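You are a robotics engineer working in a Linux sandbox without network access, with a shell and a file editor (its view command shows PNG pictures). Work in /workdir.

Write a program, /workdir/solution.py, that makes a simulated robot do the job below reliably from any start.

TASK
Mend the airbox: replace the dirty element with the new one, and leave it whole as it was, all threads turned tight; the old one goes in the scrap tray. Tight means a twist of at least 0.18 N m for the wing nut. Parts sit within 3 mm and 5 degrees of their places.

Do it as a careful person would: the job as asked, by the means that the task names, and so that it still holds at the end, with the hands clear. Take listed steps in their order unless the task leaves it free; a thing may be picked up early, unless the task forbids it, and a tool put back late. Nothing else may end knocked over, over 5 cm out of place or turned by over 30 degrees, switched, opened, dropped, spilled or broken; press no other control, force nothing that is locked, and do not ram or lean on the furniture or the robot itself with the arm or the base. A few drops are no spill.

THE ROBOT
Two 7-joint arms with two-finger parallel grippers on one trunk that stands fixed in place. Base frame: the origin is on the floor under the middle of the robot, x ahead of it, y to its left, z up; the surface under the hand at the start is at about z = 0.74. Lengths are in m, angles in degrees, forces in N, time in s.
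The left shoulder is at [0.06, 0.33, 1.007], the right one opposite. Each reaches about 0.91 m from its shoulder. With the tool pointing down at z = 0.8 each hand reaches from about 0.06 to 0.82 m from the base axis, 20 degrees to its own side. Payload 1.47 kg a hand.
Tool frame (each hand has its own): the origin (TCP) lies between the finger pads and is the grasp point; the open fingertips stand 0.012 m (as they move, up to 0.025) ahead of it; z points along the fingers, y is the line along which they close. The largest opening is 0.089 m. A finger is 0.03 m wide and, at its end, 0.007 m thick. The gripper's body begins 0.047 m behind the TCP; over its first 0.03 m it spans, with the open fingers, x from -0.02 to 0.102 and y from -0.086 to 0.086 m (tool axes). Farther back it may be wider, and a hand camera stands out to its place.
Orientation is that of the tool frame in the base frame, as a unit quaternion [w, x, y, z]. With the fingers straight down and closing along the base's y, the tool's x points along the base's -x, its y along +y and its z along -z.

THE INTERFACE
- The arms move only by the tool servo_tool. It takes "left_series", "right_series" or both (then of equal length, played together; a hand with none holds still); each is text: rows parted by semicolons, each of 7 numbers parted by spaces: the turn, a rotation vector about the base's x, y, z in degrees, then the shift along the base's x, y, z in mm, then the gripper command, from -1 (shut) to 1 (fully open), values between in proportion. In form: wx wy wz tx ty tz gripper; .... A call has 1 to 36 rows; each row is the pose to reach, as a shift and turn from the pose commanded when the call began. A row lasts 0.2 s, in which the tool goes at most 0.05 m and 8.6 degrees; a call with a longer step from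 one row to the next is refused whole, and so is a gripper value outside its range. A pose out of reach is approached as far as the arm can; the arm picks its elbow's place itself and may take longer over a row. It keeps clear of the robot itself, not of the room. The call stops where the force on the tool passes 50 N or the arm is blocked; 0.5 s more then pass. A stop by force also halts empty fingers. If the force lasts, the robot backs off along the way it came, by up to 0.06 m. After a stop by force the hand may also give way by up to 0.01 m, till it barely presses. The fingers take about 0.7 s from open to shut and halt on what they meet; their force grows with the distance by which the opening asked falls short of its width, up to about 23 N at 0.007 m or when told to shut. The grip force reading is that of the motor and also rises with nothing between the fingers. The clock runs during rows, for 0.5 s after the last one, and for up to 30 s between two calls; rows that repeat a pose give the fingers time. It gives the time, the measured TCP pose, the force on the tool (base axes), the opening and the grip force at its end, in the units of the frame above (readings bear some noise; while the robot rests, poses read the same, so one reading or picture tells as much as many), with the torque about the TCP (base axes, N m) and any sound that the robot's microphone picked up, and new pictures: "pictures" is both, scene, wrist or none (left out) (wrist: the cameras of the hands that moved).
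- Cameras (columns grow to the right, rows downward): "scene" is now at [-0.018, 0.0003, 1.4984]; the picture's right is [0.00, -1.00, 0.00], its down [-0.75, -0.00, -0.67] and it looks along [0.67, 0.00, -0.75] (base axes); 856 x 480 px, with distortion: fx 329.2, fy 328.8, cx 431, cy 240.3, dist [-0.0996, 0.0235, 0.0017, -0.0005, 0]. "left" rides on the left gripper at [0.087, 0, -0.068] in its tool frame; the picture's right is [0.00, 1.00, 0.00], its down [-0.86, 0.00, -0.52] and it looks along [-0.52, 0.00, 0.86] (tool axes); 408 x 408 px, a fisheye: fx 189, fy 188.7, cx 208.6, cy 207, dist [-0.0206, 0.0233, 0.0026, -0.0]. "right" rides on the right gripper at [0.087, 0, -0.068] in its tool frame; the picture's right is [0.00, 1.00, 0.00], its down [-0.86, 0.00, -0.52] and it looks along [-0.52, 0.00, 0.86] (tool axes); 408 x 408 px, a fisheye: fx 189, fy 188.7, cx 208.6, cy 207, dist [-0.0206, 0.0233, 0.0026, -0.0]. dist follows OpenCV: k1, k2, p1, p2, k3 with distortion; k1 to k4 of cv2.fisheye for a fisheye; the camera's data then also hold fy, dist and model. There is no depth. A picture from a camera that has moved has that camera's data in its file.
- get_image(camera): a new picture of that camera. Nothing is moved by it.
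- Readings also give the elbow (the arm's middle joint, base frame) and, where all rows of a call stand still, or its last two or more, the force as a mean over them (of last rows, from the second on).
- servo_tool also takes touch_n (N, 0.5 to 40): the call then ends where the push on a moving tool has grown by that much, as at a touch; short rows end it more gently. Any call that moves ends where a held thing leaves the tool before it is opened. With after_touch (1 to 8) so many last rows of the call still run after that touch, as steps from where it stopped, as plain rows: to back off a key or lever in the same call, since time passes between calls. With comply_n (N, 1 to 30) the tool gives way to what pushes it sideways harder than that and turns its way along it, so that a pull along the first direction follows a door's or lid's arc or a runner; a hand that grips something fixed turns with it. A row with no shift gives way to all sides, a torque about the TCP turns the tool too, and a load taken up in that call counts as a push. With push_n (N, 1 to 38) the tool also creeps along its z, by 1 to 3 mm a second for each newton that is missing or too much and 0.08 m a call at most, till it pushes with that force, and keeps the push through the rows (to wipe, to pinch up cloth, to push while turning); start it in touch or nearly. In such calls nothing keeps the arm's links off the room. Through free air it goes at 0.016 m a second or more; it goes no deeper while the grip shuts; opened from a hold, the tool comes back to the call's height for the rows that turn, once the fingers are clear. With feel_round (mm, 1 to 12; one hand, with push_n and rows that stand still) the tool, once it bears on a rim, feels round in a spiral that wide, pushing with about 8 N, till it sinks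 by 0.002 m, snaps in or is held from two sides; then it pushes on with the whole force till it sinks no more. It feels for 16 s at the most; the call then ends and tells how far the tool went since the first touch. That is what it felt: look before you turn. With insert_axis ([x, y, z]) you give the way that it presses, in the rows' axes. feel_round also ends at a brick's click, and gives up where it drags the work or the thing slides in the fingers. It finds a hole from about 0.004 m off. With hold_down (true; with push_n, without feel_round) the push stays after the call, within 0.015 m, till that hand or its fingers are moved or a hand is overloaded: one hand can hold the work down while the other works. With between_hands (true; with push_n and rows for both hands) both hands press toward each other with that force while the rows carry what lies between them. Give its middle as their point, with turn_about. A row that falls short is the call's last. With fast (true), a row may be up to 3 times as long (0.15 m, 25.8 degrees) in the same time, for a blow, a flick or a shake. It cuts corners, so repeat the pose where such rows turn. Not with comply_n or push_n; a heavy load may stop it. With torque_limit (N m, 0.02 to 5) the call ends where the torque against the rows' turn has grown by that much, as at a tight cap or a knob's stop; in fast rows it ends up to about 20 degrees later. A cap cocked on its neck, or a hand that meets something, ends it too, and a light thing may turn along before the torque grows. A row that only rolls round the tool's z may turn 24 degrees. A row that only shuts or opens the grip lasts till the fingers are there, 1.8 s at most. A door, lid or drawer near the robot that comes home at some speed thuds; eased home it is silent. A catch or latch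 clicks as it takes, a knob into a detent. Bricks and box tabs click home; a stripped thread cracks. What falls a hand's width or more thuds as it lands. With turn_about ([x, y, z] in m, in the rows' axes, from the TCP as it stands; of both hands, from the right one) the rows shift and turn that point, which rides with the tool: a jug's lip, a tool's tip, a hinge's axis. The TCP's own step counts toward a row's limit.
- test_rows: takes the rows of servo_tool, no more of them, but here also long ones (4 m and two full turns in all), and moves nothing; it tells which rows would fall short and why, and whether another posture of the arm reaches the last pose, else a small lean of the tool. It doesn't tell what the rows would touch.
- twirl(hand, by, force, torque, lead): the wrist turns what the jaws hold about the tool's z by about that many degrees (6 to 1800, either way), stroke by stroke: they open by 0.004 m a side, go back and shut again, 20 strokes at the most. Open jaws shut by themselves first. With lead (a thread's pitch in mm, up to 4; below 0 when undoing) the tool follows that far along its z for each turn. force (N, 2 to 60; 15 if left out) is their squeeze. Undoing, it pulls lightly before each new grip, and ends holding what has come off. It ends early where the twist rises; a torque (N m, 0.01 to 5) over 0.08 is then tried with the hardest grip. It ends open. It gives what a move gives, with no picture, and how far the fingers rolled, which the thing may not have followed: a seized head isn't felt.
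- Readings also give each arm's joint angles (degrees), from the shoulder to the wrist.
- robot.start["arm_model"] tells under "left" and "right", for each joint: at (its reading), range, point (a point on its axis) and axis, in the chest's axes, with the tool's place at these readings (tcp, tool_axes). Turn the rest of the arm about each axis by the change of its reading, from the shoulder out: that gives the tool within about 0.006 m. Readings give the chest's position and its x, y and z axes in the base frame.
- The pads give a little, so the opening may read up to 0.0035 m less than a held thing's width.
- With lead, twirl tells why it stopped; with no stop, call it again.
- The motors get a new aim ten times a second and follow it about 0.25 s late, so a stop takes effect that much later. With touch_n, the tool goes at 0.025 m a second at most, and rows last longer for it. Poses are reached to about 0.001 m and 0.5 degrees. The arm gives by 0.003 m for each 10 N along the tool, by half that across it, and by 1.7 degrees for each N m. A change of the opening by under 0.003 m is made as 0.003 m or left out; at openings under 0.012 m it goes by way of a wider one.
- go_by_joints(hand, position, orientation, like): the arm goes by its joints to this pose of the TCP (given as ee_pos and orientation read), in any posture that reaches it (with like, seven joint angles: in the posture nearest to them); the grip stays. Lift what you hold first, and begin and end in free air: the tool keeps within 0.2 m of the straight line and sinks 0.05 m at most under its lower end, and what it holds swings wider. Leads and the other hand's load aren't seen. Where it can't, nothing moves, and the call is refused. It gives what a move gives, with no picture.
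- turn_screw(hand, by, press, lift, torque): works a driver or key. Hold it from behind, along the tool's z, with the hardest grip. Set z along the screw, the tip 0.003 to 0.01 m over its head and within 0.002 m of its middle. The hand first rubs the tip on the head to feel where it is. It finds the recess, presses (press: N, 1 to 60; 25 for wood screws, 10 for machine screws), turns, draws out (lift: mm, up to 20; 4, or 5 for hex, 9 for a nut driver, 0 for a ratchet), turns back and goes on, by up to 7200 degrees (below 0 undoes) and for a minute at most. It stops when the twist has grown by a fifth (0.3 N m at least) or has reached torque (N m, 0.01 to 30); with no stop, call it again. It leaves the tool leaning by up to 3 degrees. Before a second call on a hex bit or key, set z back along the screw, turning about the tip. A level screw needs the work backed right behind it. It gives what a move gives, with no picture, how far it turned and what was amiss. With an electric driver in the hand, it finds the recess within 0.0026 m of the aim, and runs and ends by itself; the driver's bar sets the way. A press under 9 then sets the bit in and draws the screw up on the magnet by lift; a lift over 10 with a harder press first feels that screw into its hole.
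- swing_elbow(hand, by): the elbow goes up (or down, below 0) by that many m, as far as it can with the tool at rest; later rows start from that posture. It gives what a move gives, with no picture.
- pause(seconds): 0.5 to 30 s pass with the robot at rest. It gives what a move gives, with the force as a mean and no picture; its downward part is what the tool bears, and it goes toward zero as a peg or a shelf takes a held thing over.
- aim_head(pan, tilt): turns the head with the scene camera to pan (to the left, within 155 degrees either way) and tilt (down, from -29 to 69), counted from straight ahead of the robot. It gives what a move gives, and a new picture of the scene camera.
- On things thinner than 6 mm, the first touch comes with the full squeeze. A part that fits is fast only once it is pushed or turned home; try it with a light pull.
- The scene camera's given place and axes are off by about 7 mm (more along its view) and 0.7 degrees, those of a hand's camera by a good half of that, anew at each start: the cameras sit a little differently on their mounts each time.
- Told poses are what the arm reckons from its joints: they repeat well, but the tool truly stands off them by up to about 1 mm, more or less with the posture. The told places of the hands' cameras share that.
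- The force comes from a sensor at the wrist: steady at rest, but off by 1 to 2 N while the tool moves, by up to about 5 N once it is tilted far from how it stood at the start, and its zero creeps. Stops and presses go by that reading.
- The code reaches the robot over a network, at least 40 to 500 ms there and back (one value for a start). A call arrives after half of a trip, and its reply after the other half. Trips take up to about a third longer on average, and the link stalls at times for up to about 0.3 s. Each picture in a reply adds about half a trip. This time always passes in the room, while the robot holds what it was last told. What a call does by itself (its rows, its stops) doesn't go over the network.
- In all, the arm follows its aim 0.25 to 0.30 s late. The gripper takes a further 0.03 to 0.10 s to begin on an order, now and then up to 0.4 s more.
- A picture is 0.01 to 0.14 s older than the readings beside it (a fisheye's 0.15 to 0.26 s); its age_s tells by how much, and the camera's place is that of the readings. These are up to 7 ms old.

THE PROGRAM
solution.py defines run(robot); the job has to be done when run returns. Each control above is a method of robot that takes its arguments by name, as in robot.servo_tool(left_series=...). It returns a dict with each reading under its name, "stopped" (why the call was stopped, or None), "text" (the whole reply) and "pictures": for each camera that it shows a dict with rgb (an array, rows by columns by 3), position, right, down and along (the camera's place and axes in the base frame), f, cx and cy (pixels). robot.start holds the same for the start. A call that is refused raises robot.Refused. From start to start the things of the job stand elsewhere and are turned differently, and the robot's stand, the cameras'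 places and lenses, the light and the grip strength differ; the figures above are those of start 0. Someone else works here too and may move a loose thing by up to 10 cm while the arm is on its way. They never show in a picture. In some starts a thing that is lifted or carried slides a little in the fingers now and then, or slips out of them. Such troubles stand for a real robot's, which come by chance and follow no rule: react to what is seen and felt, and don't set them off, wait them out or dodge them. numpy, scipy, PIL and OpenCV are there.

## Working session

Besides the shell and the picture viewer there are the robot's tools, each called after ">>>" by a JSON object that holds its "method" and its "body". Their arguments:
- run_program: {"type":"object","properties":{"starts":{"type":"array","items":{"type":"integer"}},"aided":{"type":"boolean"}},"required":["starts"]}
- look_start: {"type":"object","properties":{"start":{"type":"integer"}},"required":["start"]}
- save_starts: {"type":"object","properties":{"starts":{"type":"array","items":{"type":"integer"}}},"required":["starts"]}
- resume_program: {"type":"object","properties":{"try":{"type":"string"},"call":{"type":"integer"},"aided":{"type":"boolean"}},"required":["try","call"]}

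Start 0 reads:
clock: 0.0
left_ee_pos: [0.4117, 0.2128, 1.0673]
left_orientation: [0.0, -0.002, 1.0, -0.001]
left_ft_force: [-0.2, -0.2, -0.1]
left_torque: [0.03, -0.02, 0.0]
left_opening: 0.0889
left_grip_force: 0.1
left_joint angles: [84.1, -36.8, -48.1, 119.9, -26.4, 86.9, -135.9]
left_elbow: [0.084, 0.4811, 1.2631]
right_ee_pos: [0.4459, -0.1239, 1.0488]
right_orientation: [0.0, 0.0, 1.0, 0.0]
right_ft_force: [0.0, 0.0, -0.1]
right_torque: [0.0, 0.0, 0.0]
right_opening: 0.0889
right_grip_force: 0.1
right_joint angles: [45.4, -8.6, -16.0, 112.4, -2.4, 75.8, -149.9]
right_elbow: [0.0751, -0.3359, 1.304]
chest position: [0.0002, 0.0, 1.0071]
chest axes: [[1.0, 0.0, 0.0], [0.0, 1.0, 0.0], [0.0, 0.0, 1.0]]
head pan, tilt: [0.2, 48.2]
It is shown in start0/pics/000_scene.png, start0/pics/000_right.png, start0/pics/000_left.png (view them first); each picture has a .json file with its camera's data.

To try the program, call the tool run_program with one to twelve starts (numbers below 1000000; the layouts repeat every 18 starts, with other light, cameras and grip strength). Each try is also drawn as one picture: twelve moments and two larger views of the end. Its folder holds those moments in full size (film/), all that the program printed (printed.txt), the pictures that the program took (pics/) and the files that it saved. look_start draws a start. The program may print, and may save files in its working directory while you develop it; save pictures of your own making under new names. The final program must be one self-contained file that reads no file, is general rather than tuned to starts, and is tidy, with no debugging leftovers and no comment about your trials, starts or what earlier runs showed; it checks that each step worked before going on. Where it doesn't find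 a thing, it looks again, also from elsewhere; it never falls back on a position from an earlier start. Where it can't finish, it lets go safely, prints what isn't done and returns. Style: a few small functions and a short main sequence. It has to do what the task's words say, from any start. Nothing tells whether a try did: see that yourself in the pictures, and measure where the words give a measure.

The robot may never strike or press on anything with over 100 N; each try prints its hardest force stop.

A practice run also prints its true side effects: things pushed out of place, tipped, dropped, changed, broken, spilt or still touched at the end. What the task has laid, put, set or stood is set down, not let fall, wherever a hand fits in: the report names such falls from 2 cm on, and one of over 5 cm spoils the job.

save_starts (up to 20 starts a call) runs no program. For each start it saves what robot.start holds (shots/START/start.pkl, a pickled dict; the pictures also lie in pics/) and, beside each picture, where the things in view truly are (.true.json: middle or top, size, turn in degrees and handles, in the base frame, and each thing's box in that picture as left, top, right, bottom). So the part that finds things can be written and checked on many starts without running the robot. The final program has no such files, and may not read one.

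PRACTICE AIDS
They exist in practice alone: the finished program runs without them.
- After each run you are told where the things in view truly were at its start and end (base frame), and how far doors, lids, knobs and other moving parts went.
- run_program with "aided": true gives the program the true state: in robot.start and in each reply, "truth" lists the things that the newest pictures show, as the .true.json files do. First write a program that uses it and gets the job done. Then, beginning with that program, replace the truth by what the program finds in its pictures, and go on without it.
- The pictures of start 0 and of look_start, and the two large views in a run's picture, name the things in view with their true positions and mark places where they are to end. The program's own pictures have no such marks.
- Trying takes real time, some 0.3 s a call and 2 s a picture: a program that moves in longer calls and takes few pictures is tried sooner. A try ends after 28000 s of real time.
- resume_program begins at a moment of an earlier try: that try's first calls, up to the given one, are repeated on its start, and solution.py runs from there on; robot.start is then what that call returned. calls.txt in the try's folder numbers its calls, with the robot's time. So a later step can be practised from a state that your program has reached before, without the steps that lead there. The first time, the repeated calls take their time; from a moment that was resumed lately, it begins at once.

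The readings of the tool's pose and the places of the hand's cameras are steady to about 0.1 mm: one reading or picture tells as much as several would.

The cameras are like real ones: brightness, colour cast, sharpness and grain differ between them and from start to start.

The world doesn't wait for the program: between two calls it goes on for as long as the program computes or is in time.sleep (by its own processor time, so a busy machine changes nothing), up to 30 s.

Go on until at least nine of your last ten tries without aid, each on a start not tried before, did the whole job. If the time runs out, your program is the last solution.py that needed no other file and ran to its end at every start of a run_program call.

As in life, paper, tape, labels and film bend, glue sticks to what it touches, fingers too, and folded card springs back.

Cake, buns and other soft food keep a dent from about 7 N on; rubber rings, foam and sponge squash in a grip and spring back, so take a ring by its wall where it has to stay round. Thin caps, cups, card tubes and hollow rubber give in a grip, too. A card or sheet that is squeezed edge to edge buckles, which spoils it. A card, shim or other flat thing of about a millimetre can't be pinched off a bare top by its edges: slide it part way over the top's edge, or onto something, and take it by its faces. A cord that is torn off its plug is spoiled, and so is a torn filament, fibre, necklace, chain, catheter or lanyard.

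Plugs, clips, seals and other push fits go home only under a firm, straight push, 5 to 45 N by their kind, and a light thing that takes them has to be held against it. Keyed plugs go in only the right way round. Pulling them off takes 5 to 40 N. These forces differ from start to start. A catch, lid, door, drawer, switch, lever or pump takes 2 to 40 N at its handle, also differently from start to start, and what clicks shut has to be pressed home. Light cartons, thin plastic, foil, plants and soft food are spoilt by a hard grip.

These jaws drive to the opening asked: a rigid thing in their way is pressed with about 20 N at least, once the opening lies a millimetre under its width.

```bash
cd /workdir; ls -laR . | head -60; cat start0/pics/*.json; nproc; free -g; python3 -V; python3 -c "import cv2, scipy, numpy; print(cv2.__version__, scipy.__version__, numpy.__version__)"
```

```text
.:
total 16
drwxr-xr-x  4 agent agent 4096 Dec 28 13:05 .
drwxr-xr-x 22 root  root  4096 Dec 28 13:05 ..
drwxr-xr-x  2 agent agent 4096 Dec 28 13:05 pics
drwxr-xr-x  3 agent agent 4096 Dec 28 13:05 start0

./pics:
total 8
drwxr-xr-x 2 agent agent 4096 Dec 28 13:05 .
drwxr-xr-x 4 agent agent 4096 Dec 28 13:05 ..

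./start0:
total 12
drwxr-xr-x 3 agent agent 4096 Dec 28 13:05 .
drwxr-xr-x 4 agent agent 4096 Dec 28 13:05 ..
drwxr-xr-x 2 agent agent 4096 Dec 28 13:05 pics

./start0/pics:
total 928
drwxr-xr-x 2 agent agent   4096 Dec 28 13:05 .
drwxr-xr-x 3 agent agent   4096 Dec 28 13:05 ..
-rw-r--r-- 1 agent agent    270 Jan  1  1970 000_left.json
-rw-r--r-- 1 agent agent 203170 Jan  1  1970 000_left.png
-rw-r--r-- 1 agent agent    269 Jan  1  1970 000_right.json
-rw-r--r-- 1 agent agent 255525 Jan  1  1970 000_right.png
-rw-r--r-- 1 agent agent    272 Jan  1  1970 000_scene.json
-rw-r--r-- 1 agent agent 464752 Jan  1  1970 000_scene.png
{"position": [0.3251, 0.2134, 1.1356], "right": [-0.0019, 1.0, -0.0004], "down": [0.8558, 0.0019, 0.5173], "along": [0.5173, 0.0007, -0.8558], "f": 189.0, "cx": 208.6, "cy": 207.0, "fy": 188.7, "dist": [-0.0206, 0.0233, 0.0026, -0.0], "model": "fisheye", "age_s": 0.231}{"position": [0.3595, -0.1243, 1.1165], "right": [0.0004, 1.0, 0.0017], "down": [0.8553, -0.0012, 0.5181], "along": [0.5181, 0.0012, -0.8553], "f": 189.0, "cx": 208.6, "cy": 207.0, "fy": 188.7, "dist": [-0.0206, 0.0233, 0.0026, -0.0], "model": "fisheye", "age_s": 0.22}{"position": [-0.018, 0.0003, 1.4984], "right": [0.0042, -1.0, 0.0], "down": [-0.746, -0.0031, -0.6659], "along": [0.6659, 0.0028, -0.746], "f": 329.2, "cx": 431.0, "cy": 240.3, "fy": 328.8, "dist": [-0.0996, 0.0235, 0.0017, -0.0005, 0], "model": "radial", "age_s": 0.031}2
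               total        used        free      shared  buff/cache   available
Mem:               3           0           3           0           0           3
Swap:              0           0           0
Python 3.13.15
4.12.0 1.16.1 2.3.5
```

View /workdir/start0/pics/000_scene.png

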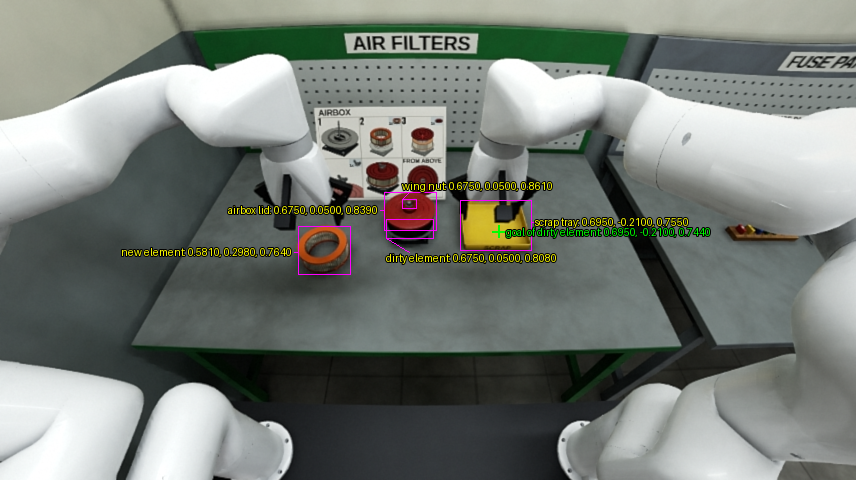

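View /workdir/start0/pics/000_right.png

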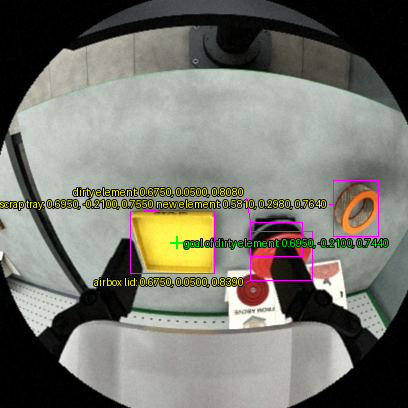

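View /workdir/start0/pics/000_left.png

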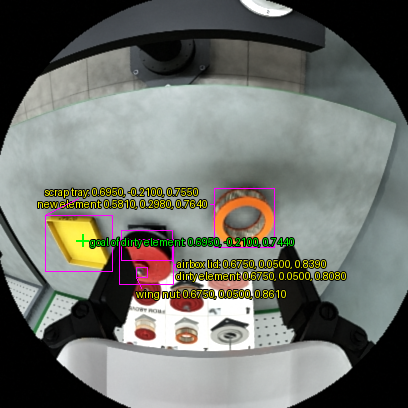

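>>> {"method": "save_starts", "body": {"starts": [0,1,2,3,4,5,6,7,8,9,10,11,12,13,14,15,16,17]}}

```text
shots/0: start.pkl, pics/000_scene.true.json, pics/000_right.true.json, pics/000_left.true.json
shots/1: start.pkl, pics/000_scene.true.json, pics/000_right.true.json, pics/000_left.true.json
shots/2: start.pkl, pics/000_scene.true.json, pics/000_right.true.json, pics/000_left.true.json
shots/3: start.pkl, pics/000_scene.true.json, pics/000_right.true.json, pics/000_left.true.json
shots/4: start.pkl, pics/000_scene.true.json, pics/000_right.true.json, pics/000_left.true.json
shots/5: start.pkl, pics/000_scene.true.json, pics/000_right.true.json, pics/000_left.true.json
shots/6: start.pkl, pics/000_scene.true.json, pics/000_right.true.json, pics/000_left.true.json
shots/7: start.pkl, pics/000_scene.true.json, pics/000_right.true.json, pics/000_left.true.json
shots/8: start.pkl, pics/000_scene.true.json, pics/000_right.true.json, pics/000_left.true.json
shots/9: start.pkl, pics/000_scene.true.json, pics/000_right.true.json, pics/000_left.true.json
shots/10: start.pkl, pics/000_scene.true.json, pics/000_right.true.json, pics/000_left.true.json
shots/11: start.pkl, pics/000_scene.true.json, pics/000_right.true.json, pics/000_left.true.json
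shots/12: start.pkl, pics/000_scene.true.json, pics/000_right.true.json, pics/000_left.true.json
shots/13: start.pkl, pics/000_scene.true.json, pics/000_right.true.json, pics/000_left.true.json
shots/14: start.pkl, pics/000_scene.true.json, pics/000_right.true.json, pics/000_left.true.json
shots/15: start.pkl, pics/000_scene.true.json, pics/000_right.true.json, pics/000_left.true.json
shots/16: start.pkl, pics/000_scene.true.json, pics/000_right.true.json, pics/000_left.true.json
shots/17: start.pkl, pics/000_scene.true.json, pics/000_right.true.json, pics/000_left.true.json
```

```bash
cd /workdir; cat shots/0/pics/000_scene.true.json; echo; ls shots/0/pics; python3 -c "
import pickle
d=pickle.load(open('shots/0/start.pkl','rb'))
for k,v in d.items():
    if k=='pictures':
        for c,p in v.items(): print(c,{a:(b if a!='rgb' else b.shape) for a,b in p.items()})
    else: print(k,':',v)
"
python3 - <<'E'
import json
for s in range(18):
    print(s)
    d=json.load(open(f'/workdir/shots/{s}/pics/000_scene.true.json'))
    for t in (d if isinstance(d,list) else d.get('things',d)): print('   ',t)
E
```

```text
{"time_s": 0.0, "things": [{"name": "new element", "centre": [0.581, 0.298, 0.764], "size": [0.14, 0.14, 0.048], "yaw": -45.0, "tilt": 0, "foot_top_z": [0.74, 0.788], "box": [298, 226, 350, 274]}, {"name": "airbox lid", "centre": [0.675, 0.05, 0.839], "size": [0.152, 0.152, 0.024], "yaw": -90.0, "tilt": 0, "foot_top_z": [0.827, 0.851], "box": [384, 192, 436, 230]}, {"name": "wing nut", "centre": [0.675, 0.05, 0.861], "size": [0.038, 0.022, 0.021], "yaw": -90.0, "tilt": 0, "foot_top_z": [0.851, 0.872], "box": [402, 199, 416, 208]}, {"name": "dirty element", "centre": [0.675, 0.05, 0.808], "size": [0.14, 0.14, 0.048], "yaw": -90.0, "tilt": 0, "foot_top_z": [0.784,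 0.832], "box": [386, 219, 433, 238]}, {"name": "scrap tray", "top": [0.695, -0.21, 0.744], "size": [0.188, 0.188], "yaw": -90.0}, {"name": "scrap tray", "centre": [0.695, -0.21, 0.755], "size": [0.2, 0.2, 0.03], "yaw": -90.0, "tilt": 0, "foot_top_z": [0.74, 0.77], "box": [460, 200, 531, 250]}]}
000_left.json
000_left.png
000_left.true.json
000_right.json
000_right.png
000_right.true.json
000_scene.json
000_scene.png
000_scene.true.json
stopped : None
text : clock: 0.0
left_ee_pos: [0.4117, 0.2128, 1.0673]
left_orientation: [0.0, -0.002, 1.0, -0.001]
left_ft_force: [-0.2, -0.2, -0.1]
left_torque: [0.03, -0.02, 0.0]
left_opening: 0.0889
left_grip_force: 0.1
left_joint angles: [84.1, -36.8, -48.1, 119.9, -26.4, 86.9, -135.9]
left_elbow: [0.084, 0.4811, 1.2631]
right_ee_pos: [0.4459, -0.1239, 1.0488]
right_orientation: [0.0, 0.0, 1.0, 0.0]
right_ft_force: [0.0, 0.0, -0.1]
right_torque: [0.0, 0.0, 0.0]
right_opening: 0.0889
right_grip_force: 0.1
right_joint angles: [45.4, -8.6, -16.0, 112.4, -2.4, 75.8, -149.9]
right_elbow: [0.0751, -0.3359, 1.304]
chest position: [0.0002, 0.0, 1.0071]
chest axes: [[1.0, 0.0, 0.0], [0.0, 1.0, 0.0], [0.0, 0.0, 1.0]]
head pan, tilt: [0.2, 48.2]
clock : 0.0
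left_ee_pos : [0.4117, 0.2128, 1.0673]
left_orientation : [0.0, -0.002, 1.0, -0.001]
left_ft_force : [-0.2, -0.2, -0.1]
left_torque : [0.03, -0.02, 0.0]
left_opening : 0.0889
left_grip_force : 0.1
left_joint angles : [84.1, -36.8, -48.1, 119.9, -26.4, 86.9, -135.9]
left_elbow : [0.084, 0.4811, 1.2631]
right_ee_pos : [0.4459, -0.1239, 1.0488]
right_orientation : [0.0, 0.0, 1.0, 0.0]
right_ft_force : [0.0, 0.0, -0.1]
right_torque : [0.0, 0.0, 0.0]
right_opening : 0.0889
right_grip_force : 0.1
right_joint angles : [45.4, -8.6, -16.0, 112.4, -2.4, 75.8, -149.9]
right_elbow : [0.0751, -0.3359, 1.304]
chest position : [0.0002, 0.0, 1.0071]
chest axes : [[1.0, 0.0, 0.0], [0.0, 1.0, 0.0], [0.0, 0.0, 1.0]]
head pan, tilt : [0.2, 48.2]
scene {'position': array([-1.8000e-02,  3.0000e-04,  1.4984e+00]), 'right': array([ 0.0042, -1.    ,  0.    ]), 'down': array([-0.746 , -0.0031, -0.6659]), 'along': array([ 0.6659,  0.0028, -0.746 ]), 'f': 329.2, 'cx': 431.0, 'cy': 240.3, 'fy': 328.8, 'dist': array([-0.0996,  0.0235,  0.0017, -0.0005,  0.    ]), 'model': 'radial', 'age_s': 0.031, 'rgb': (480, 856, 3)}
right {'position': array([ 0.3595, -0.1243,  1.1165]), 'right': array([4.0e-04, 1.0e+00, 1.7e-03]), 'down': array([ 0.8553, -0.0012,  0.5181]), 'along': array([ 0.5181,  0.0012, -0.8553]), 'f': 189.0, 'cx': 208.6, 'cy': 207.0, 'fy': 188.7, 'dist': array([-0.0206,  0.0233,  0.0026, -0.    ]), 'model': 'fisheye', 'age_s': 0.22, 'rgb': (408, 408, 3)}
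left {'position': array([0.3251, 0.2134, 1.1356]), 'right': array([-1.9e-03,  1.0e+00, -4.0e-04]), 'down': array([0.8558, 0.0019, 0.5173]), 'along': array([ 5.173e-01,  7.000e-04, -8.558e-01]), 'f': 189.0, 'cx': 208.6, 'cy': 207.0, 'fy': 188.7, 'dist': array([-0.0206,  0.0233,  0.0026, -0.    ]), 'model': 'fisheye', 'age_s': 0.231, 'rgb': (408, 408, 3)}
arm_model : {'left': {'at': [84.15, -36.78, -48.1, 119.89, -26.4, 86.93, -135.95], 'range': [[-175.0, 175.0], [-116.0, 118.0], [-175.0, 175.0], [-3.0, 181.0], [-175.0, 175.0], [-95.0, 178.0], [-175.0, 175.0]], 'point': [[0.06, 0.33, 0.0], [0.06, 0.33, 0.0], [0.0421, 0.5045, 0.2347], [0.0839, 0.4806, 0.2557], [0.3569, 0.2658, 0.307], [0.3569, 0.2658, 0.307], [0.4116, 0.213, 0.21]], 'axis': [[0.0, 0.0, -1.0], [0.9948, 0.1019, 0.0], [0.061, -0.5956, -0.8009], [0.6036, 0.6611, -0.4457], [-0.7196, 0.6924, 0.0525], [0.6933, 0.7207, -0.0018], [0.0005, 0.002, 1.0]], 'slides': [False, False, False, False, False, False, False], 'tcp': [0.4116, 0.2127, 0.0602], 'tool_axes': [[-1.0, -0.0028, 0.0005], [-0.0028, 1.0, -0.002], [-0.0005, -0.002, -1.0]]}, 'right': {'at': [45.39, -8.57, -16.02, 112.41, -2.41, 75.8, -149.92], 'range': [[-175.0, 175.0], [-116.0, 118.0], [-175.0, 175.0], [-3.0, 181.0], [-175.0, 175.0], [-95.0, 178.0], [-175.0, 175.0]], 'point': [[0.06, -0.33, 0.0], [0.06, -0.33, 0.0], [0.0293, -0.3611, 0.2897], [0.0747, -0.3357, 0.2972], [0.38, -0.1624, 0.2885], [0.38, -0.1624, 0.2885], [0.4457, -0.1242, 0.1916]], 'axis': [[0.0, 0.0, 1.0], [-0.7119, 0.7023, 0.0], [-0.1046, -0.1061, 0.9888], [-0.4926, 0.8693, 0.0411], [0.8386, 0.4867, -0.2446], [-0.5019, 0.8649, 0.0003], [0.0004, 0.0006, -1.0]], 'slides': [False, False, False, False, False, False, False], 'tcp': [0.4458, -0.1241, 0.0418], 'tool_axes': [[-1.0, -0.0008, -0.0004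], [-0.0008, 1.0, 0.0006], [0.0004, 0.0006, -1.0]]}}
0
    {'name': 'new element', 'centre': [0.581, 0.298, 0.764], 'size': [0.14, 0.14, 0.048], 'yaw': -45.0, 'tilt': 0, 'foot_top_z': [0.74, 0.788], 'box': [298, 226, 350, 274]}
    {'name': 'airbox lid', 'centre': [0.675, 0.05, 0.839], 'size': [0.152, 0.152, 0.024], 'yaw': -90.0, 'tilt': 0, 'foot_top_z': [0.827, 0.851], 'box': [384, 192, 436, 230]}
    {'name': 'wing nut', 'centre': [0.675, 0.05, 0.861], 'size': [0.038, 0.022, 0.021], 'yaw': -90.0, 'tilt': 0, 'foot_top_z': [0.851, 0.872], 'box': [402, 199, 416, 208]}
    {'name': 'dirty element', 'centre': [0.675, 0.05, 0.808], 'size': [0.14, 0.14, 0.048], 'yaw': -90.0, 'tilt': 0, 'foot_top_z': [0.784, 0.832], 'box': [386, 219, 433, 238]}
    {'name': 'scrap tray', 'top': [0.695, -0.21, 0.744], 'size': [0.188, 0.188], 'yaw': -90.0}
    {'name': 'scrap tray', 'centre': [0.695, -0.21, 0.755], 'size': [0.2, 0.2, 0.03], 'yaw': -90.0, 'tilt': 0, 'foot_top_z': [0.74, 0.77], 'box': [460, 200, 531, 250]}
1
    {'name': 'new element', 'centre': [0.628, 0.079, 0.764], 'size': [0.14, 0.14, 0.048], 'yaw': -70.0, 'tilt': 0, 'foot_top_z': [0.74, 0.788], 'box': [326, 219, 385, 274]}
    {'name': 'airbox lid', 'centre': [0.625, -0.1, 0.839], 'size': [0.152, 0.152, 0.024], 'yaw': -90.0, 'tilt': 0, 'foot_top_z': [0.827, 0.851], 'box': [397, 196, 463, 247]}
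    {'name': 'wing nut', 'centre': [0.625, -0.1, 0.861], 'size': [0.038, 0.022, 0.021], 'yaw': -90.0, 'tilt': 0, 'foot_top_z': [0.851, 0.872], 'box': [422, 205, 439, 217]}
    {'name': 'dirty element', 'centre': [0.625, -0.1, 0.808], 'size': [0.14, 0.14, 0.048], 'yaw': -90.0, 'tilt': 0, 'foot_top_z': [0.784, 0.832], 'box': [400, 233, 460, 256]}
    {'name': 'scrap tray', 'top': [0.645, -0.36, 0.744], 'size': [0.188, 0.188], 'yaw': -90.0}
2
    {'name': 'new element', 'centre': [0.621, 0.195, 0.764], 'size': [0.14, 0.14, 0.048], 'yaw': -143.0, 'tilt': 0, 'foot_top_z': [0.74, 0.788], 'box': [268, 201, 332, 259]}
    {'name': 'airbox lid', 'centre': [0.575, 0.0, 0.839], 'size': [0.152, 0.152, 0.024], 'yaw': -90.0, 'tilt': 0, 'foot_top_z': [0.827, 0.851], 'box': [348, 190, 417, 245]}
    {'name': 'wing nut', 'centre': [0.575, 0.0, 0.861], 'size': [0.038, 0.022, 0.021], 'yaw': -90.0, 'tilt': 0, 'foot_top_z': [0.851, 0.872], 'box': [372, 201, 390, 213]}
    {'name': 'dirty element', 'centre': [0.575, 0.0, 0.808], 'size': [0.14, 0.14, 0.048], 'yaw': -90.0, 'tilt': 0, 'foot_top_z': [0.784, 0.832], 'box': [353, 228, 415, 254]}
    {'name': 'scrap tray', 'top': [0.595, -0.26, 0.744], 'size': [0.188, 0.188], 'yaw': -90.0}
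    {'name': 'scrap tray', 'centre': [0.595, -0.26, 0.755], 'size': [0.2, 0.2, 0.03], 'yaw': -90.0, 'tilt': 0, 'foot_top_z': [0.74, 0.77], 'box': [445, 182, 545, 259]}
3
    {'name': 'new element', 'centre': [0.702, 0.337, 0.764], 'size': [0.14, 0.14, 0.048], 'yaw': 47.0, 'tilt': 0, 'foot_top_z': [0.74, 0.788], 'box': [342, 172, 389, 215]}
    {'name': 'airbox lid', 'centre': [0.575, 0.1, 0.839], 'size': [0.152, 0.152, 0.024], 'yaw': -90.0, 'tilt': 0, 'foot_top_z': [0.827, 0.851], 'box': [407, 196, 466, 240]}
    {'name': 'wing nut', 'centre': [0.575, 0.1, 0.861], 'size': [0.038, 0.022, 0.021], 'yaw': -90.0, 'tilt': 0, 'foot_top_z': [0.851, 0.872], 'box': [429, 205, 445, 215]}
    {'name': 'dirty element', 'centre': [0.575, 0.1, 0.808], 'size': [0.14, 0.14, 0.048], 'yaw': -90.0, 'tilt': 0, 'foot_top_z': [0.784, 0.832], 'box': [410, 228, 463, 249]}
    {'name': 'scrap tray', 'top': [0.595, -0.16, 0.744], 'size': [0.188, 0.188], 'yaw': -90.0}
    {'name': 'scrap tray', 'centre': [0.595, -0.16, 0.755], 'size': [0.2, 0.2, 0.03], 'yaw': -90.0, 'tilt': 0, 'foot_top_z': [0.74, 0.77], 'box': [493, 208, 572, 278]}
    {'name': 'leaflet', 'centre': [0.857, -0.012, 0.873], 'size': [0.42, 0.193, 0.265], 'yaw': -101.0, 'tilt': 0, 'foot_top_z': [0.74, 1.005], 'box': [412, 81, 552, 212]}
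4
    {'name': 'new element', 'centre': [0.512, 0.423, 0.764], 'size': [0.14, 0.14, 0.048], 'yaw': -97.0, 'tilt': 0, 'foot_top_z': [0.74, 0.788], 'box': [226, 209, 297, 274]}
    {'name': 'airbox lid', 'centre': [0.575, 0.05, 0.839], 'size': [0.152, 0.152, 0.024], 'yaw': -90.0, 'tilt': 0, 'foot_top_z': [0.827, 0.851], 'box': [399, 186, 473, 242]}
    {'name': 'wing nut', 'centre': [0.575, 0.05, 0.861], 'size': [0.038, 0.022, 0.021], 'yaw': -90.0, 'tilt': 0, 'foot_top_z': [0.851, 0.872], 'box': [427, 197, 446, 210]}
    {'name': 'dirty element', 'centre': [0.575, 0.05, 0.808], 'size': [0.14, 0.14, 0.048], 'yaw': -90.0, 'tilt': 0, 'foot_top_z': [0.784, 0.832], 'box': [403, 227, 469, 253]}
    {'name': 'scrap tray', 'top': [0.595, -0.21, 0.744], 'size': [0.188, 0.188], 'yaw': -90.0}
    {'name': 'scrap tray', 'centre': [0.595, -0.21, 0.755], 'size': [0.2, 0.2, 0.03], 'yaw': -90.0, 'tilt': 0, 'foot_top_z': [0.74, 0.77], 'box': [507, 199, 606, 283]}
5
    {'name': 'new element', 'centre': [0.569, 0.103, 0.764], 'size': [0.14, 0.14, 0.048], 'yaw': -56.0, 'tilt': 0, 'foot_top_z': [0.74, 0.788], 'box': [303, 221, 359, 275]}
    {'name': 'airbox lid', 'centre': [0.575, -0.1, 0.839], 'size': [0.152, 0.152, 0.024], 'yaw': -90.0, 'tilt': 0, 'foot_top_z': [0.827, 0.851], 'box': [374, 192, 433, 238]}
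    {'name': 'wing nut', 'centre': [0.575, -0.1, 0.861], 'size': [0.038, 0.022, 0.021], 'yaw': -90.0, 'tilt': 0, 'foot_top_z': [0.851, 0.872], 'box': [395, 201, 410, 212]}
    {'name': 'dirty element', 'centre': [0.575, -0.1, 0.808], 'size': [0.14, 0.14, 0.048], 'yaw': -90.0, 'tilt': 0, 'foot_top_z': [0.784, 0.832], 'box': [379, 223, 431, 247]}
    {'name': 'scrap tray', 'top': [0.595, -0.36, 0.744], 'size': [0.188, 0.188], 'yaw': -90.0}
    {'name': 'scrap tray', 'centre': [0.595, -0.36, 0.755], 'size': [0.2, 0.2, 0.03], 'yaw': -90.0, 'tilt': 0, 'foot_top_z': [0.74, 0.77], 'box': [449, 178, 537, 245]}
6
    {'name': 'new element', 'centre': [0.564, 0.325, 0.764], 'size': [0.14, 0.14, 0.048], 'yaw': 38.0, 'tilt': 0, 'foot_top_z': [0.74, 0.788], 'box': [302, 236, 359, 287]}
    {'name': 'airbox lid', 'centre': [0.675, 0.1, 0.839], 'size': [0.152, 0.152, 0.024], 'yaw': -90.0, 'tilt': 0, 'foot_top_z': [0.827, 0.851], 'box': [389, 199, 446, 240]}
    {'name': 'wing nut', 'centre': [0.675, 0.1, 0.861], 'size': [0.038, 0.022, 0.021], 'yaw': -90.0, 'tilt': 0, 'foot_top_z': [0.851, 0.872], 'box': [409, 207, 424, 216]}
    {'name': 'dirty element', 'centre': [0.675, 0.1, 0.808], 'size': [0.14, 0.14, 0.048], 'yaw': -90.0, 'tilt': 0, 'foot_top_z': [0.784, 0.832], 'box': [393, 228, 443, 249]}
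    {'name': 'scrap tray', 'top': [0.695, -0.16, 0.744], 'size': [0.188, 0.188], 'yaw': -90.0}
7
    {'name': 'new element', 'centre': [0.594, 0.281, 0.764], 'size': [0.14, 0.14, 0.048], 'yaw': -97.0, 'tilt': 0, 'foot_top_z': [0.74, 0.788], 'box': [326, 221, 381, 272]}
    {'name': 'airbox lid', 'centre': [0.625, 0.05, 0.839], 'size': [0.152, 0.152, 0.024], 'yaw': -90.0, 'tilt': 0, 'foot_top_z': [0.827, 0.851], 'box': [411, 205, 470, 249]}
    {'name': 'wing nut', 'centre': [0.625, 0.05, 0.861], 'size': [0.038, 0.022, 0.021], 'yaw': -90.0, 'tilt': 0, 'foot_top_z': [0.851, 0.872], 'box': [433, 214, 448, 223]}
    {'name': 'dirty element', 'centre': [0.625, 0.05, 0.808], 'size': [0.14, 0.14, 0.048], 'yaw': -90.0, 'tilt': 0, 'foot_top_z': [0.784, 0.832], 'box': [414, 238, 466, 258]}
    {'name': 'scrap tray', 'top': [0.645, -0.21, 0.744], 'size': [0.188, 0.188], 'yaw': -90.0}
8
    {'name': 'new element', 'centre': [0.729, 0.397, 0.764], 'size': [0.14, 0.14, 0.048], 'yaw': -30.0, 'tilt': 0, 'foot_top_z': [0.74, 0.788], 'box': [287, 201, 340, 247]}
    {'name': 'airbox lid', 'centre': [0.675, 0.1, 0.839], 'size': [0.152, 0.152, 0.024], 'yaw': -90.0, 'tilt': 0, 'foot_top_z': [0.827, 0.851], 'box': [385, 206, 444, 248]}
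    {'name': 'wing nut', 'centre': [0.675, 0.1, 0.861], 'size': [0.038, 0.022, 0.021], 'yaw': -90.0, 'tilt': 0, 'foot_top_z': [0.851, 0.872], 'box': [406, 213, 421, 223]}
    {'name': 'dirty element', 'centre': [0.675, 0.1, 0.808], 'size': [0.14, 0.14, 0.048], 'yaw': -90.0, 'tilt': 0, 'foot_top_z': [0.784, 0.832], 'box': [388, 237, 441, 258]}
    {'name': 'scrap tray', 'top': [0.695, -0.16, 0.744], 'size': [0.188, 0.188], 'yaw': -90.0}
9
    {'name': 'new element', 'centre': [0.406, 0.268, 0.764], 'size': [0.14, 0.14, 0.048], 'yaw': 87.0, 'tilt': 0, 'foot_top_z': [0.74, 0.788], 'box': [298, 235, 358, 292]}
    {'name': 'airbox lid', 'centre': [0.575, 0.1, 0.839], 'size': [0.152, 0.152, 0.024], 'yaw': -90.0, 'tilt': 0, 'foot_top_z': [0.827, 0.851], 'box': [367, 175, 425, 219]}
    {'name': 'wing nut', 'centre': [0.575, 0.1, 0.861], 'size': [0.038, 0.022, 0.021], 'yaw': -90.0, 'tilt': 0, 'foot_top_z': [0.851, 0.872], 'box': [387, 184, 402, 193]}
    {'name': 'dirty element', 'centre': [0.575, 0.1, 0.808], 'size': [0.14, 0.14, 0.048], 'yaw': -90.0, 'tilt': 0, 'foot_top_z': [0.784, 0.832], 'box': [372, 204, 423, 228]}
    {'name': 'scrap tray', 'top': [0.595, -0.16, 0.744], 'size': [0.188, 0.188], 'yaw': -90.0}
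10
    {'name': 'new element', 'centre': [0.476, 0.224, 0.764], 'size': [0.14, 0.14, 0.048], 'yaw': 97.0, 'tilt': 0, 'foot_top_z': [0.74, 0.788], 'box': [338, 237, 392, 289]}
    {'name': 'airbox lid', 'centre': [0.575, 0.0, 0.839], 'size': [0.152, 0.152, 0.024], 'yaw': -90.0, 'tilt': 0, 'foot_top_z': [0.827, 0.851], 'box': [422, 202, 478, 246]}
    {'name': 'wing nut', 'centre': [0.575, 0.0, 0.861], 'size': [0.038, 0.022, 0.021], 'yaw': -90.0, 'tilt': 0, 'foot_top_z': [0.851, 0.872], 'box': [443, 211, 458, 220]}
    {'name': 'dirty element', 'centre': [0.575, 0.0, 0.808], 'size': [0.14, 0.14, 0.048], 'yaw': -90.0, 'tilt': 0, 'foot_top_z': [0.784, 0.832], 'box': [425, 234, 475, 254]}
    {'name': 'scrap tray', 'top': [0.595, -0.26, 0.744], 'size': [0.188, 0.188], 'yaw': -90.0}
11
    {'name': 'new element', 'centre': [0.591, 0.254, 0.764], 'size': [0.14, 0.14, 0.048], 'yaw': -47.0, 'tilt': 0, 'foot_top_z': [0.74, 0.788], 'box': [311, 203, 374, 262]}
    {'name': 'airbox lid', 'centre': [0.575, -0.05, 0.839], 'size': [0.152, 0.152, 0.024], 'yaw': -90.0, 'tilt': 0, 'foot_top_z': [0.827, 0.851], 'box': [441, 198, 512, 253]}
    {'name': 'wing nut', 'centre': [0.575, -0.05, 0.861], 'size': [0.038, 0.022, 0.021], 'yaw': -90.0, 'tilt': 0, 'foot_top_z': [0.851, 0.872], 'box': [469, 210, 487, 221]}
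    {'name': 'dirty element', 'centre': [0.575, -0.05, 0.808], 'size': [0.14, 0.14, 0.048], 'yaw': -90.0, 'tilt': 0, 'foot_top_z': [0.784, 0.832], 'box': [444, 235, 506, 263]}
    {'name': 'scrap tray', 'top': [0.595, -0.31, 0.744], 'size': [0.188, 0.188], 'yaw': -90.0}
12
    {'name': 'new element', 'centre': [0.623, 0.317, 0.764], 'size': [0.14, 0.14, 0.048], 'yaw': 42.0, 'tilt': 0, 'foot_top_z': [0.74, 0.788], 'box': [281, 206, 340, 261]}
    {'name': 'airbox lid', 'centre': [0.575, 0.05, 0.839], 'size': [0.152, 0.152, 0.024], 'yaw': -90.0, 'tilt': 0, 'foot_top_z': [0.827, 0.851], 'box': [382, 206, 450, 258]}
    {'name': 'wing nut', 'centre': [0.575, 0.05, 0.861], 'size': [0.038, 0.022, 0.021], 'yaw': -90.0, 'tilt': 0, 'foot_top_z': [0.851, 0.872], 'box': [406, 218, 425, 228]}
    {'name': 'dirty element', 'centre': [0.575, 0.05, 0.808], 'size': [0.14, 0.14, 0.048], 'yaw': -90.0, 'tilt': 0, 'foot_top_z': [0.784, 0.832], 'box': [386, 245, 446, 268]}
    {'name': 'scrap tray', 'top': [0.595, -0.21, 0.744], 'size': [0.188, 0.188], 'yaw': -90.0}
    {'name': 'scrap tray', 'centre': [0.595, -0.21, 0.755], 'size': [0.2, 0.2, 0.03], 'yaw': -90.0, 'tilt': 0, 'foot_top_z': [0.74, 0.77], 'box': [481, 213, 575, 286]}
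13
    {'name': 'new element', 'centre': [0.532, 0.268, 0.764], 'size': [0.14, 0.14, 0.048], 'yaw': 39.0, 'tilt': 0, 'foot_top_z': [0.74, 0.788], 'box': [323, 222, 381, 278]}
    {'name': 'airbox lid', 'centre': [0.575, 0.05, 0.839], 'size': [0.152, 0.152, 0.024], 'yaw': -90.0, 'tilt': 0, 'foot_top_z': [0.827, 0.851], 'box': [408, 203, 471, 251]}
    {'name': 'wing nut', 'centre': [0.575, 0.05, 0.861], 'size': [0.038, 0.022, 0.021], 'yaw': -90.0, 'tilt': 0, 'foot_top_z': [0.851, 0.872], 'box': [432, 213, 448, 224]}
    {'name': 'dirty element', 'centre': [0.575, 0.05, 0.808], 'size': [0.14, 0.14, 0.048], 'yaw': -90.0, 'tilt': 0, 'foot_top_z': [0.784, 0.832], 'box': [412, 238, 466, 260]}
    {'name': 'scrap tray', 'top': [0.595, -0.21, 0.744], 'size': [0.188, 0.188], 'yaw': -90.0}
    {'name': 'scrap tray', 'centre': [0.595, -0.21, 0.755], 'size': [0.2, 0.2, 0.03], 'yaw': -90.0, 'tilt': 0, 'foot_top_z': [0.74, 0.77], 'box': [499, 213, 584, 285]}
14
    {'name': 'new element', 'centre': [0.687, 0.383, 0.764], 'size': [0.14, 0.14, 0.048], 'yaw': -96.0, 'tilt': 0, 'foot_top_z': [0.74, 0.788], 'box': [299, 189, 359, 243]}
    {'name': 'airbox lid', 'centre': [0.675, 0.1, 0.839], 'size': [0.152, 0.152, 0.024], 'yaw': -90.0, 'tilt': 0, 'foot_top_z': [0.827, 0.851], 'box': [409, 189, 477, 239]}
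    {'name': 'wing nut', 'centre': [0.675, 0.1, 0.861], 'size': [0.038, 0.022, 0.021], 'yaw': -90.0, 'tilt': 0, 'foot_top_z': [0.851, 0.872], 'box': [435, 197, 453, 210]}
    {'name': 'dirty element', 'centre': [0.675, 0.1, 0.808], 'size': [0.14, 0.14, 0.048], 'yaw': -90.0, 'tilt': 0, 'foot_top_z': [0.784, 0.832], 'box': [413, 226, 473, 249]}
    {'name': 'scrap tray', 'top': [0.695, -0.16, 0.744], 'size': [0.188, 0.188], 'yaw': -90.0}
15
    {'name': 'new element', 'centre': [0.628, 0.163, 0.764], 'size': [0.14, 0.14, 0.048], 'yaw': -21.0, 'tilt': 0, 'foot_top_z': [0.74, 0.788], 'box': [281, 209, 345, 268]}
    {'name': 'airbox lid', 'centre': [0.575, -0.05, 0.839], 'size': [0.152, 0.152, 0.024], 'yaw': -90.0, 'tilt': 0, 'foot_top_z': [0.827, 0.851], 'box': [370, 201, 440, 256]}
    {'name': 'wing nut', 'centre': [0.575, -0.05, 0.861], 'size': [0.038, 0.022, 0.021], 'yaw': -90.0, 'tilt': 0, 'foot_top_z': [0.851, 0.872], 'box': [395, 212, 414, 224]}
    {'name': 'dirty element', 'centre': [0.575, -0.05, 0.808], 'size': [0.14, 0.14, 0.048], 'yaw': -90.0, 'tilt': 0, 'foot_top_z': [0.784, 0.832], 'box': [375, 240, 436, 265]}
    {'name': 'scrap tray', 'top': [0.595, -0.31, 0.744], 'size': [0.188, 0.188], 'yaw': -90.0}
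16
    {'name': 'new element', 'centre': [0.483, 0.215, 0.764], 'size': [0.14, 0.14, 0.048], 'yaw': -33.0, 'tilt': 0, 'foot_top_z': [0.74, 0.788], 'box': [278, 223, 340, 282]}
    {'name': 'airbox lid', 'centre': [0.575, 0.0, 0.839], 'size': [0.152, 0.152, 0.024], 'yaw': -90.0, 'tilt': 0, 'foot_top_z': [0.827, 0.851], 'box': [360, 172, 422, 220]}
    {'name': 'wing nut', 'centre': [0.575, 0.0, 0.861], 'size': [0.038, 0.022, 0.021], 'yaw': -90.0, 'tilt': 0, 'foot_top_z': [0.851, 0.872], 'box': [381, 182, 397, 193]}
    {'name': 'dirty element', 'centre': [0.575, 0.0, 0.808], 'size': [0.14, 0.14, 0.048], 'yaw': -90.0, 'tilt': 0, 'foot_top_z': [0.784, 0.832], 'box': [366, 206, 420, 229]}
    {'name': 'scrap tray', 'top': [0.595, -0.26, 0.744], 'size': [0.188, 0.188], 'yaw': -90.0}
    {'name': 'scrap tray', 'centre': [0.595, -0.26, 0.755], 'size': [0.2, 0.2, 0.03], 'yaw': -90.0, 'tilt': 0, 'foot_top_z': [0.74, 0.77], 'box': [445, 165, 534, 233]}
    {'name': 'leaflet', 'centre': [0.811, 0.098, 0.873], 'size': [0.42, 0.193, 0.265], 'yaw': -95.0, 'tilt': 0, 'foot_top_z': [0.74, 1.005], 'box': [272, 68, 426, 189]}
17
    {'name': 'new element', 'centre': [0.472, 0.186, 0.764], 'size': [0.14, 0.14, 0.048], 'yaw': 167.0, 'tilt': 0, 'foot_top_z': [0.74, 0.788], 'box': [308, 229, 378, 298]}
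    {'name': 'airbox lid', 'centre': [0.575, 0.0, 0.839], 'size': [0.152, 0.152, 0.024], 'yaw': -90.0, 'tilt': 0, 'foot_top_z': [0.827, 0.851], 'box': [397, 177, 469, 232]}
    {'name': 'wing nut', 'centre': [0.575, 0.0, 0.861], 'size': [0.038, 0.022, 0.021], 'yaw': -90.0, 'tilt': 0, 'foot_top_z': [0.851, 0.872], 'box': [423, 189, 442, 201]}
    {'name': 'dirty element', 'centre': [0.575, 0.0, 0.808], 'size': [0.14, 0.14, 0.048], 'yaw': -90.0, 'tilt': 0, 'foot_top_z': [0.784, 0.832], 'box': [400, 218, 465, 243]}
    {'name': 'scrap tray', 'top': [0.595, -0.26, 0.744], 'size': [0.188, 0.188], 'yaw': -90.0}
    {'name': 'scrap tray', 'centre': [0.595, -0.26, 0.755], 'size': [0.2, 0.2, 0.03], 'yaw': -90.0, 'tilt': 0, 'foot_top_z': [0.74, 0.77], 'box': [499, 183, 601, 258]}
```

```bash
cd /workdir; mkdir -p dev; python3 - <<'E'
import pickle, numpy as np, cv2
ims=[]
for s in range(18):
    d=pickle.load(open(f'shots/{s}/start.pkl','rb'))
    im=d['pictures']['scene']['rgb'][:,:,::-1].copy()
    cv2.putText(im,str(s),(140,60),0,1,(0,0,255),2)
    ims.append(im[20:380,120:740])
    print(s,d['left_ee_pos'],d['right_ee_pos'],d['chest position'],d['head pan, tilt'],d['pictures']['scene']['f'],d['pictures']['left']['f'],d['pictures']['left']['rgb'].shape, d['left_joint angles'], d['right_joint angles'])
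for k in range(2):
    g=np.vstack([np.hstack(ims[k*9+i*3:k*9+i*3+3]) for i in range(3)])
    cv2.imwrite(f'dev/all{k}.png',g)
d=pickle.load(open(f'shots/4/start.pkl','rb'))
im=d['pictures']['scene']['rgb'][:,:,::-1]
cv2.imwrite('dev/z.png',cv2.resize(im[60:300,220:620],None,fx=4,fy=4,interpolation=cv2.INTER_CUBIC))
E
```

```text
0 [0.4117, 0.2128, 1.0673] [0.4459, -0.1239, 1.0488] [0.0002, 0.0, 1.0071] [0.2, 48.2] 329.2 189.0 (408, 408, 3) [84.1, -36.8, -48.1, 119.9, -26.4, 86.9, -135.9] [45.4, -8.6, -16.0, 112.4, -2.4, 75.8, -149.9]
1 [0.3867, 0.0619, 1.061] [0.3875, -0.2524, 1.1117] [-0.0, 0.0001, 1.007] [-7.7, 48.2] 415.0 189.0 (408, 408, 3) [33.2, -11.1, 5.5, 113.3, 1.1, 77.8, -141.6] [76.1, -40.7, -40.5, 117.0, -25.2, 95.5, -139.5]
2 [0.429, 0.1738, 1.0758] [0.4124, -0.2099, 1.0508] [-0.0002, -0.0, 1.0069] [-8.7, 51.3] 408.9 189.0 (408, 408, 3) [81.0, -24.3, -46.7, 114.2, -17.6, 83.4, -141.0] [79.5, -33.7, -46.5, 122.6, -24.0, 82.7, -138.4]
3 [0.3834, 0.2589, 1.0801] [0.5082, -0.0838, 1.0584] [-0.0002, 0.0, 1.007] [9.8, 51.0] 344.1 189.0 (408, 408, 3) [66.4, -39.2, -37.3, 123.9, -22.4, 89.2, -143.9] [5.8, 7.0, 24.7, 94.2, -2.9, 79.5, -149.1]
4 [0.3917, 0.2479, 1.0653] [0.3755, -0.1119, 1.0986] [-0.0, -0.0001, 1.007] [5.4, 51.5] 430.8 189.0 (408, 408, 3) [66.6, -36.9, -38.2, 125.2, -21.9, 85.7, -143.8] [53.3, -18.9, -15.2, 113.7, -4.8, 84.6, -140.6]
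5 [0.3793, 0.0966, 1.1546] [0.375, -0.2712, 1.0739] [0.0, -0.0, 1.0069] [-14.1, 52.7] 348.1 189.0 (408, 408, 3) [38.2, -13.5, -1.7, 100.1, -0.4, 93.5, -143.5] [72.3, -46.2, -40.2, 126.0, -27.8, 92.2, -139.2]
6 [0.3452, 0.1847, 1.1461] [0.3783, -0.1017, 1.0953] [-0.0, 0.0001, 1.0072] [4.9, 48.0] 356.6 189.0 (408, 408, 3) [68.0, -33.2, -26.7, 113.4, -14.3, 96.7, -136.5] [53.1, -17.3, -14.5, 112.9, -4.3, 83.8, -140.3]
7 [0.3309, 0.2104, 1.1276] [0.3631, -0.1457, 1.106] [-0.0001, -0.0, 1.007] [5.7, 48.7] 364.9 189.0 (408, 408, 3) [63.2, -38.7, -24.4, 120.2, -15.1, 95.8, -137.8] [58.0, -25.3, -20.2, 116.8, -8.5, 87.2, -140.0]
8 [0.4104, 0.2992, 1.1384] [0.3767, -0.1037, 1.117] [-0.0, 0.0001, 1.007] [4.5, 46.4] 372.8 189.0 (408, 408, 3) [83.4, -44.6, -46.3, 108.6, -31.5, 103.4, -141.5] [46.8, -16.6, -9.2, 109.1, -2.6, 87.3, -141.9]
9 [0.4178, 0.1983, 1.0796] [0.3742, -0.1152, 1.1444] [0.0, -0.0, 1.0069] [1.0, 55.2] 334.1 189.0 (408, 408, 3) [79.4, -29.9, -45.2, 116.6, -20.8, 85.7, -140.1] [55.5, -17.8, -16.7, 105.0, -5.1, 92.1, -140.6]
10 [0.4168, 0.2013, 1.0823] [0.3629, -0.1472, 1.1291] [0.0, 0.0001, 1.0069] [3.6, 52.0] 335.6 189.0 (408, 408, 3) [85.6, -33.9, -48.4, 116.1, -24.7, 88.1, -136.6] [56.9, -24.3, -19.2, 112.3, -7.8, 91.0, -140.7]
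11 [0.3617, 0.1512, 1.0986] [0.3507, -0.1748, 1.1155] [0.0, 0.0002, 1.007] [4.1, 50.9] 415.6 189.0 (408, 408, 3) [61.0, -27.0, -22.8, 118.7, -10.2, 86.5, -138.9] [63.7, -31.7, -24.8, 118.3, -12.7, 91.0, -137.9]
12 [0.3498, 0.1762, 1.1088] [0.3608, -0.1515, 1.1011] [-0.0002, -0.0, 1.007] [1.6, 49.5] 406.0 189.0 (408, 408, 3) [61.0, -31.8, -23.2, 120.0, -12.0, 89.7, -139.0] [57.3, -26.5, -20.0, 118.4, -8.8, 86.7, -140.3]
13 [0.4057, 0.2231, 1.0561] [0.4394, -0.1457, 1.0499] [-0.0, -0.0, 1.007] [5.8, 50.9] 364.8 189.0 (408, 408, 3) [82.9, -39.5, -47.7, 123.0, -28.1, 86.5, -135.4] [83.8, -18.7, -50.0, 114.9, -14.5, 77.7, -141.6]
14 [0.3678, 0.2808, 1.1423] [0.3758, -0.1115, 1.1453] [0.0, 0.0, 1.0073] [10.4, 47.5] 428.1 189.0 (408, 408, 3) [83.2, -49.5, -39.5, 113.3, -30.3, 106.4, -134.4] [56.4, -17.4, -17.4, 104.4, -5.0, 92.1, -140.3]
15 [0.3793, 0.0969, 1.1445] [0.3411, -0.1921, 1.1542] [0.0001, 0.0001, 1.0069] [-8.8, 50.5] 416.5 189.0 (408, 408, 3) [40.2, -14.2, -3.4, 102.5, -0.8, 91.6, -143.1] [66.1, -33.7, -25.3, 112.5, -13.9, 98.3, -137.5]
16 [0.4326, 0.1652, 1.0584] [0.424, -0.1857, 1.0548] [0.0, -0.0001, 1.0069] [-8.9, 55.6] 355.1 189.0 (408, 408, 3) [63.8, -17.5, -34.3, 116.4, -10.0, 78.3, -147.3] [82.6, -28.6, -48.5, 119.0, -21.3, 81.5, -138.8]
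17 [0.4368, 0.1526, 1.0657] [0.4177, -0.1996, 1.0901] [0.0001, -0.0, 1.0071] [0.1, 52.2] 421.3 189.0 (408, 408, 3) [81.8, -19.6, -47.9, 113.2, -14.6, 80.6, -141.9] [80.7, -30.3, -45.5, 114.8, -21.2, 87.7, -139.7]
```

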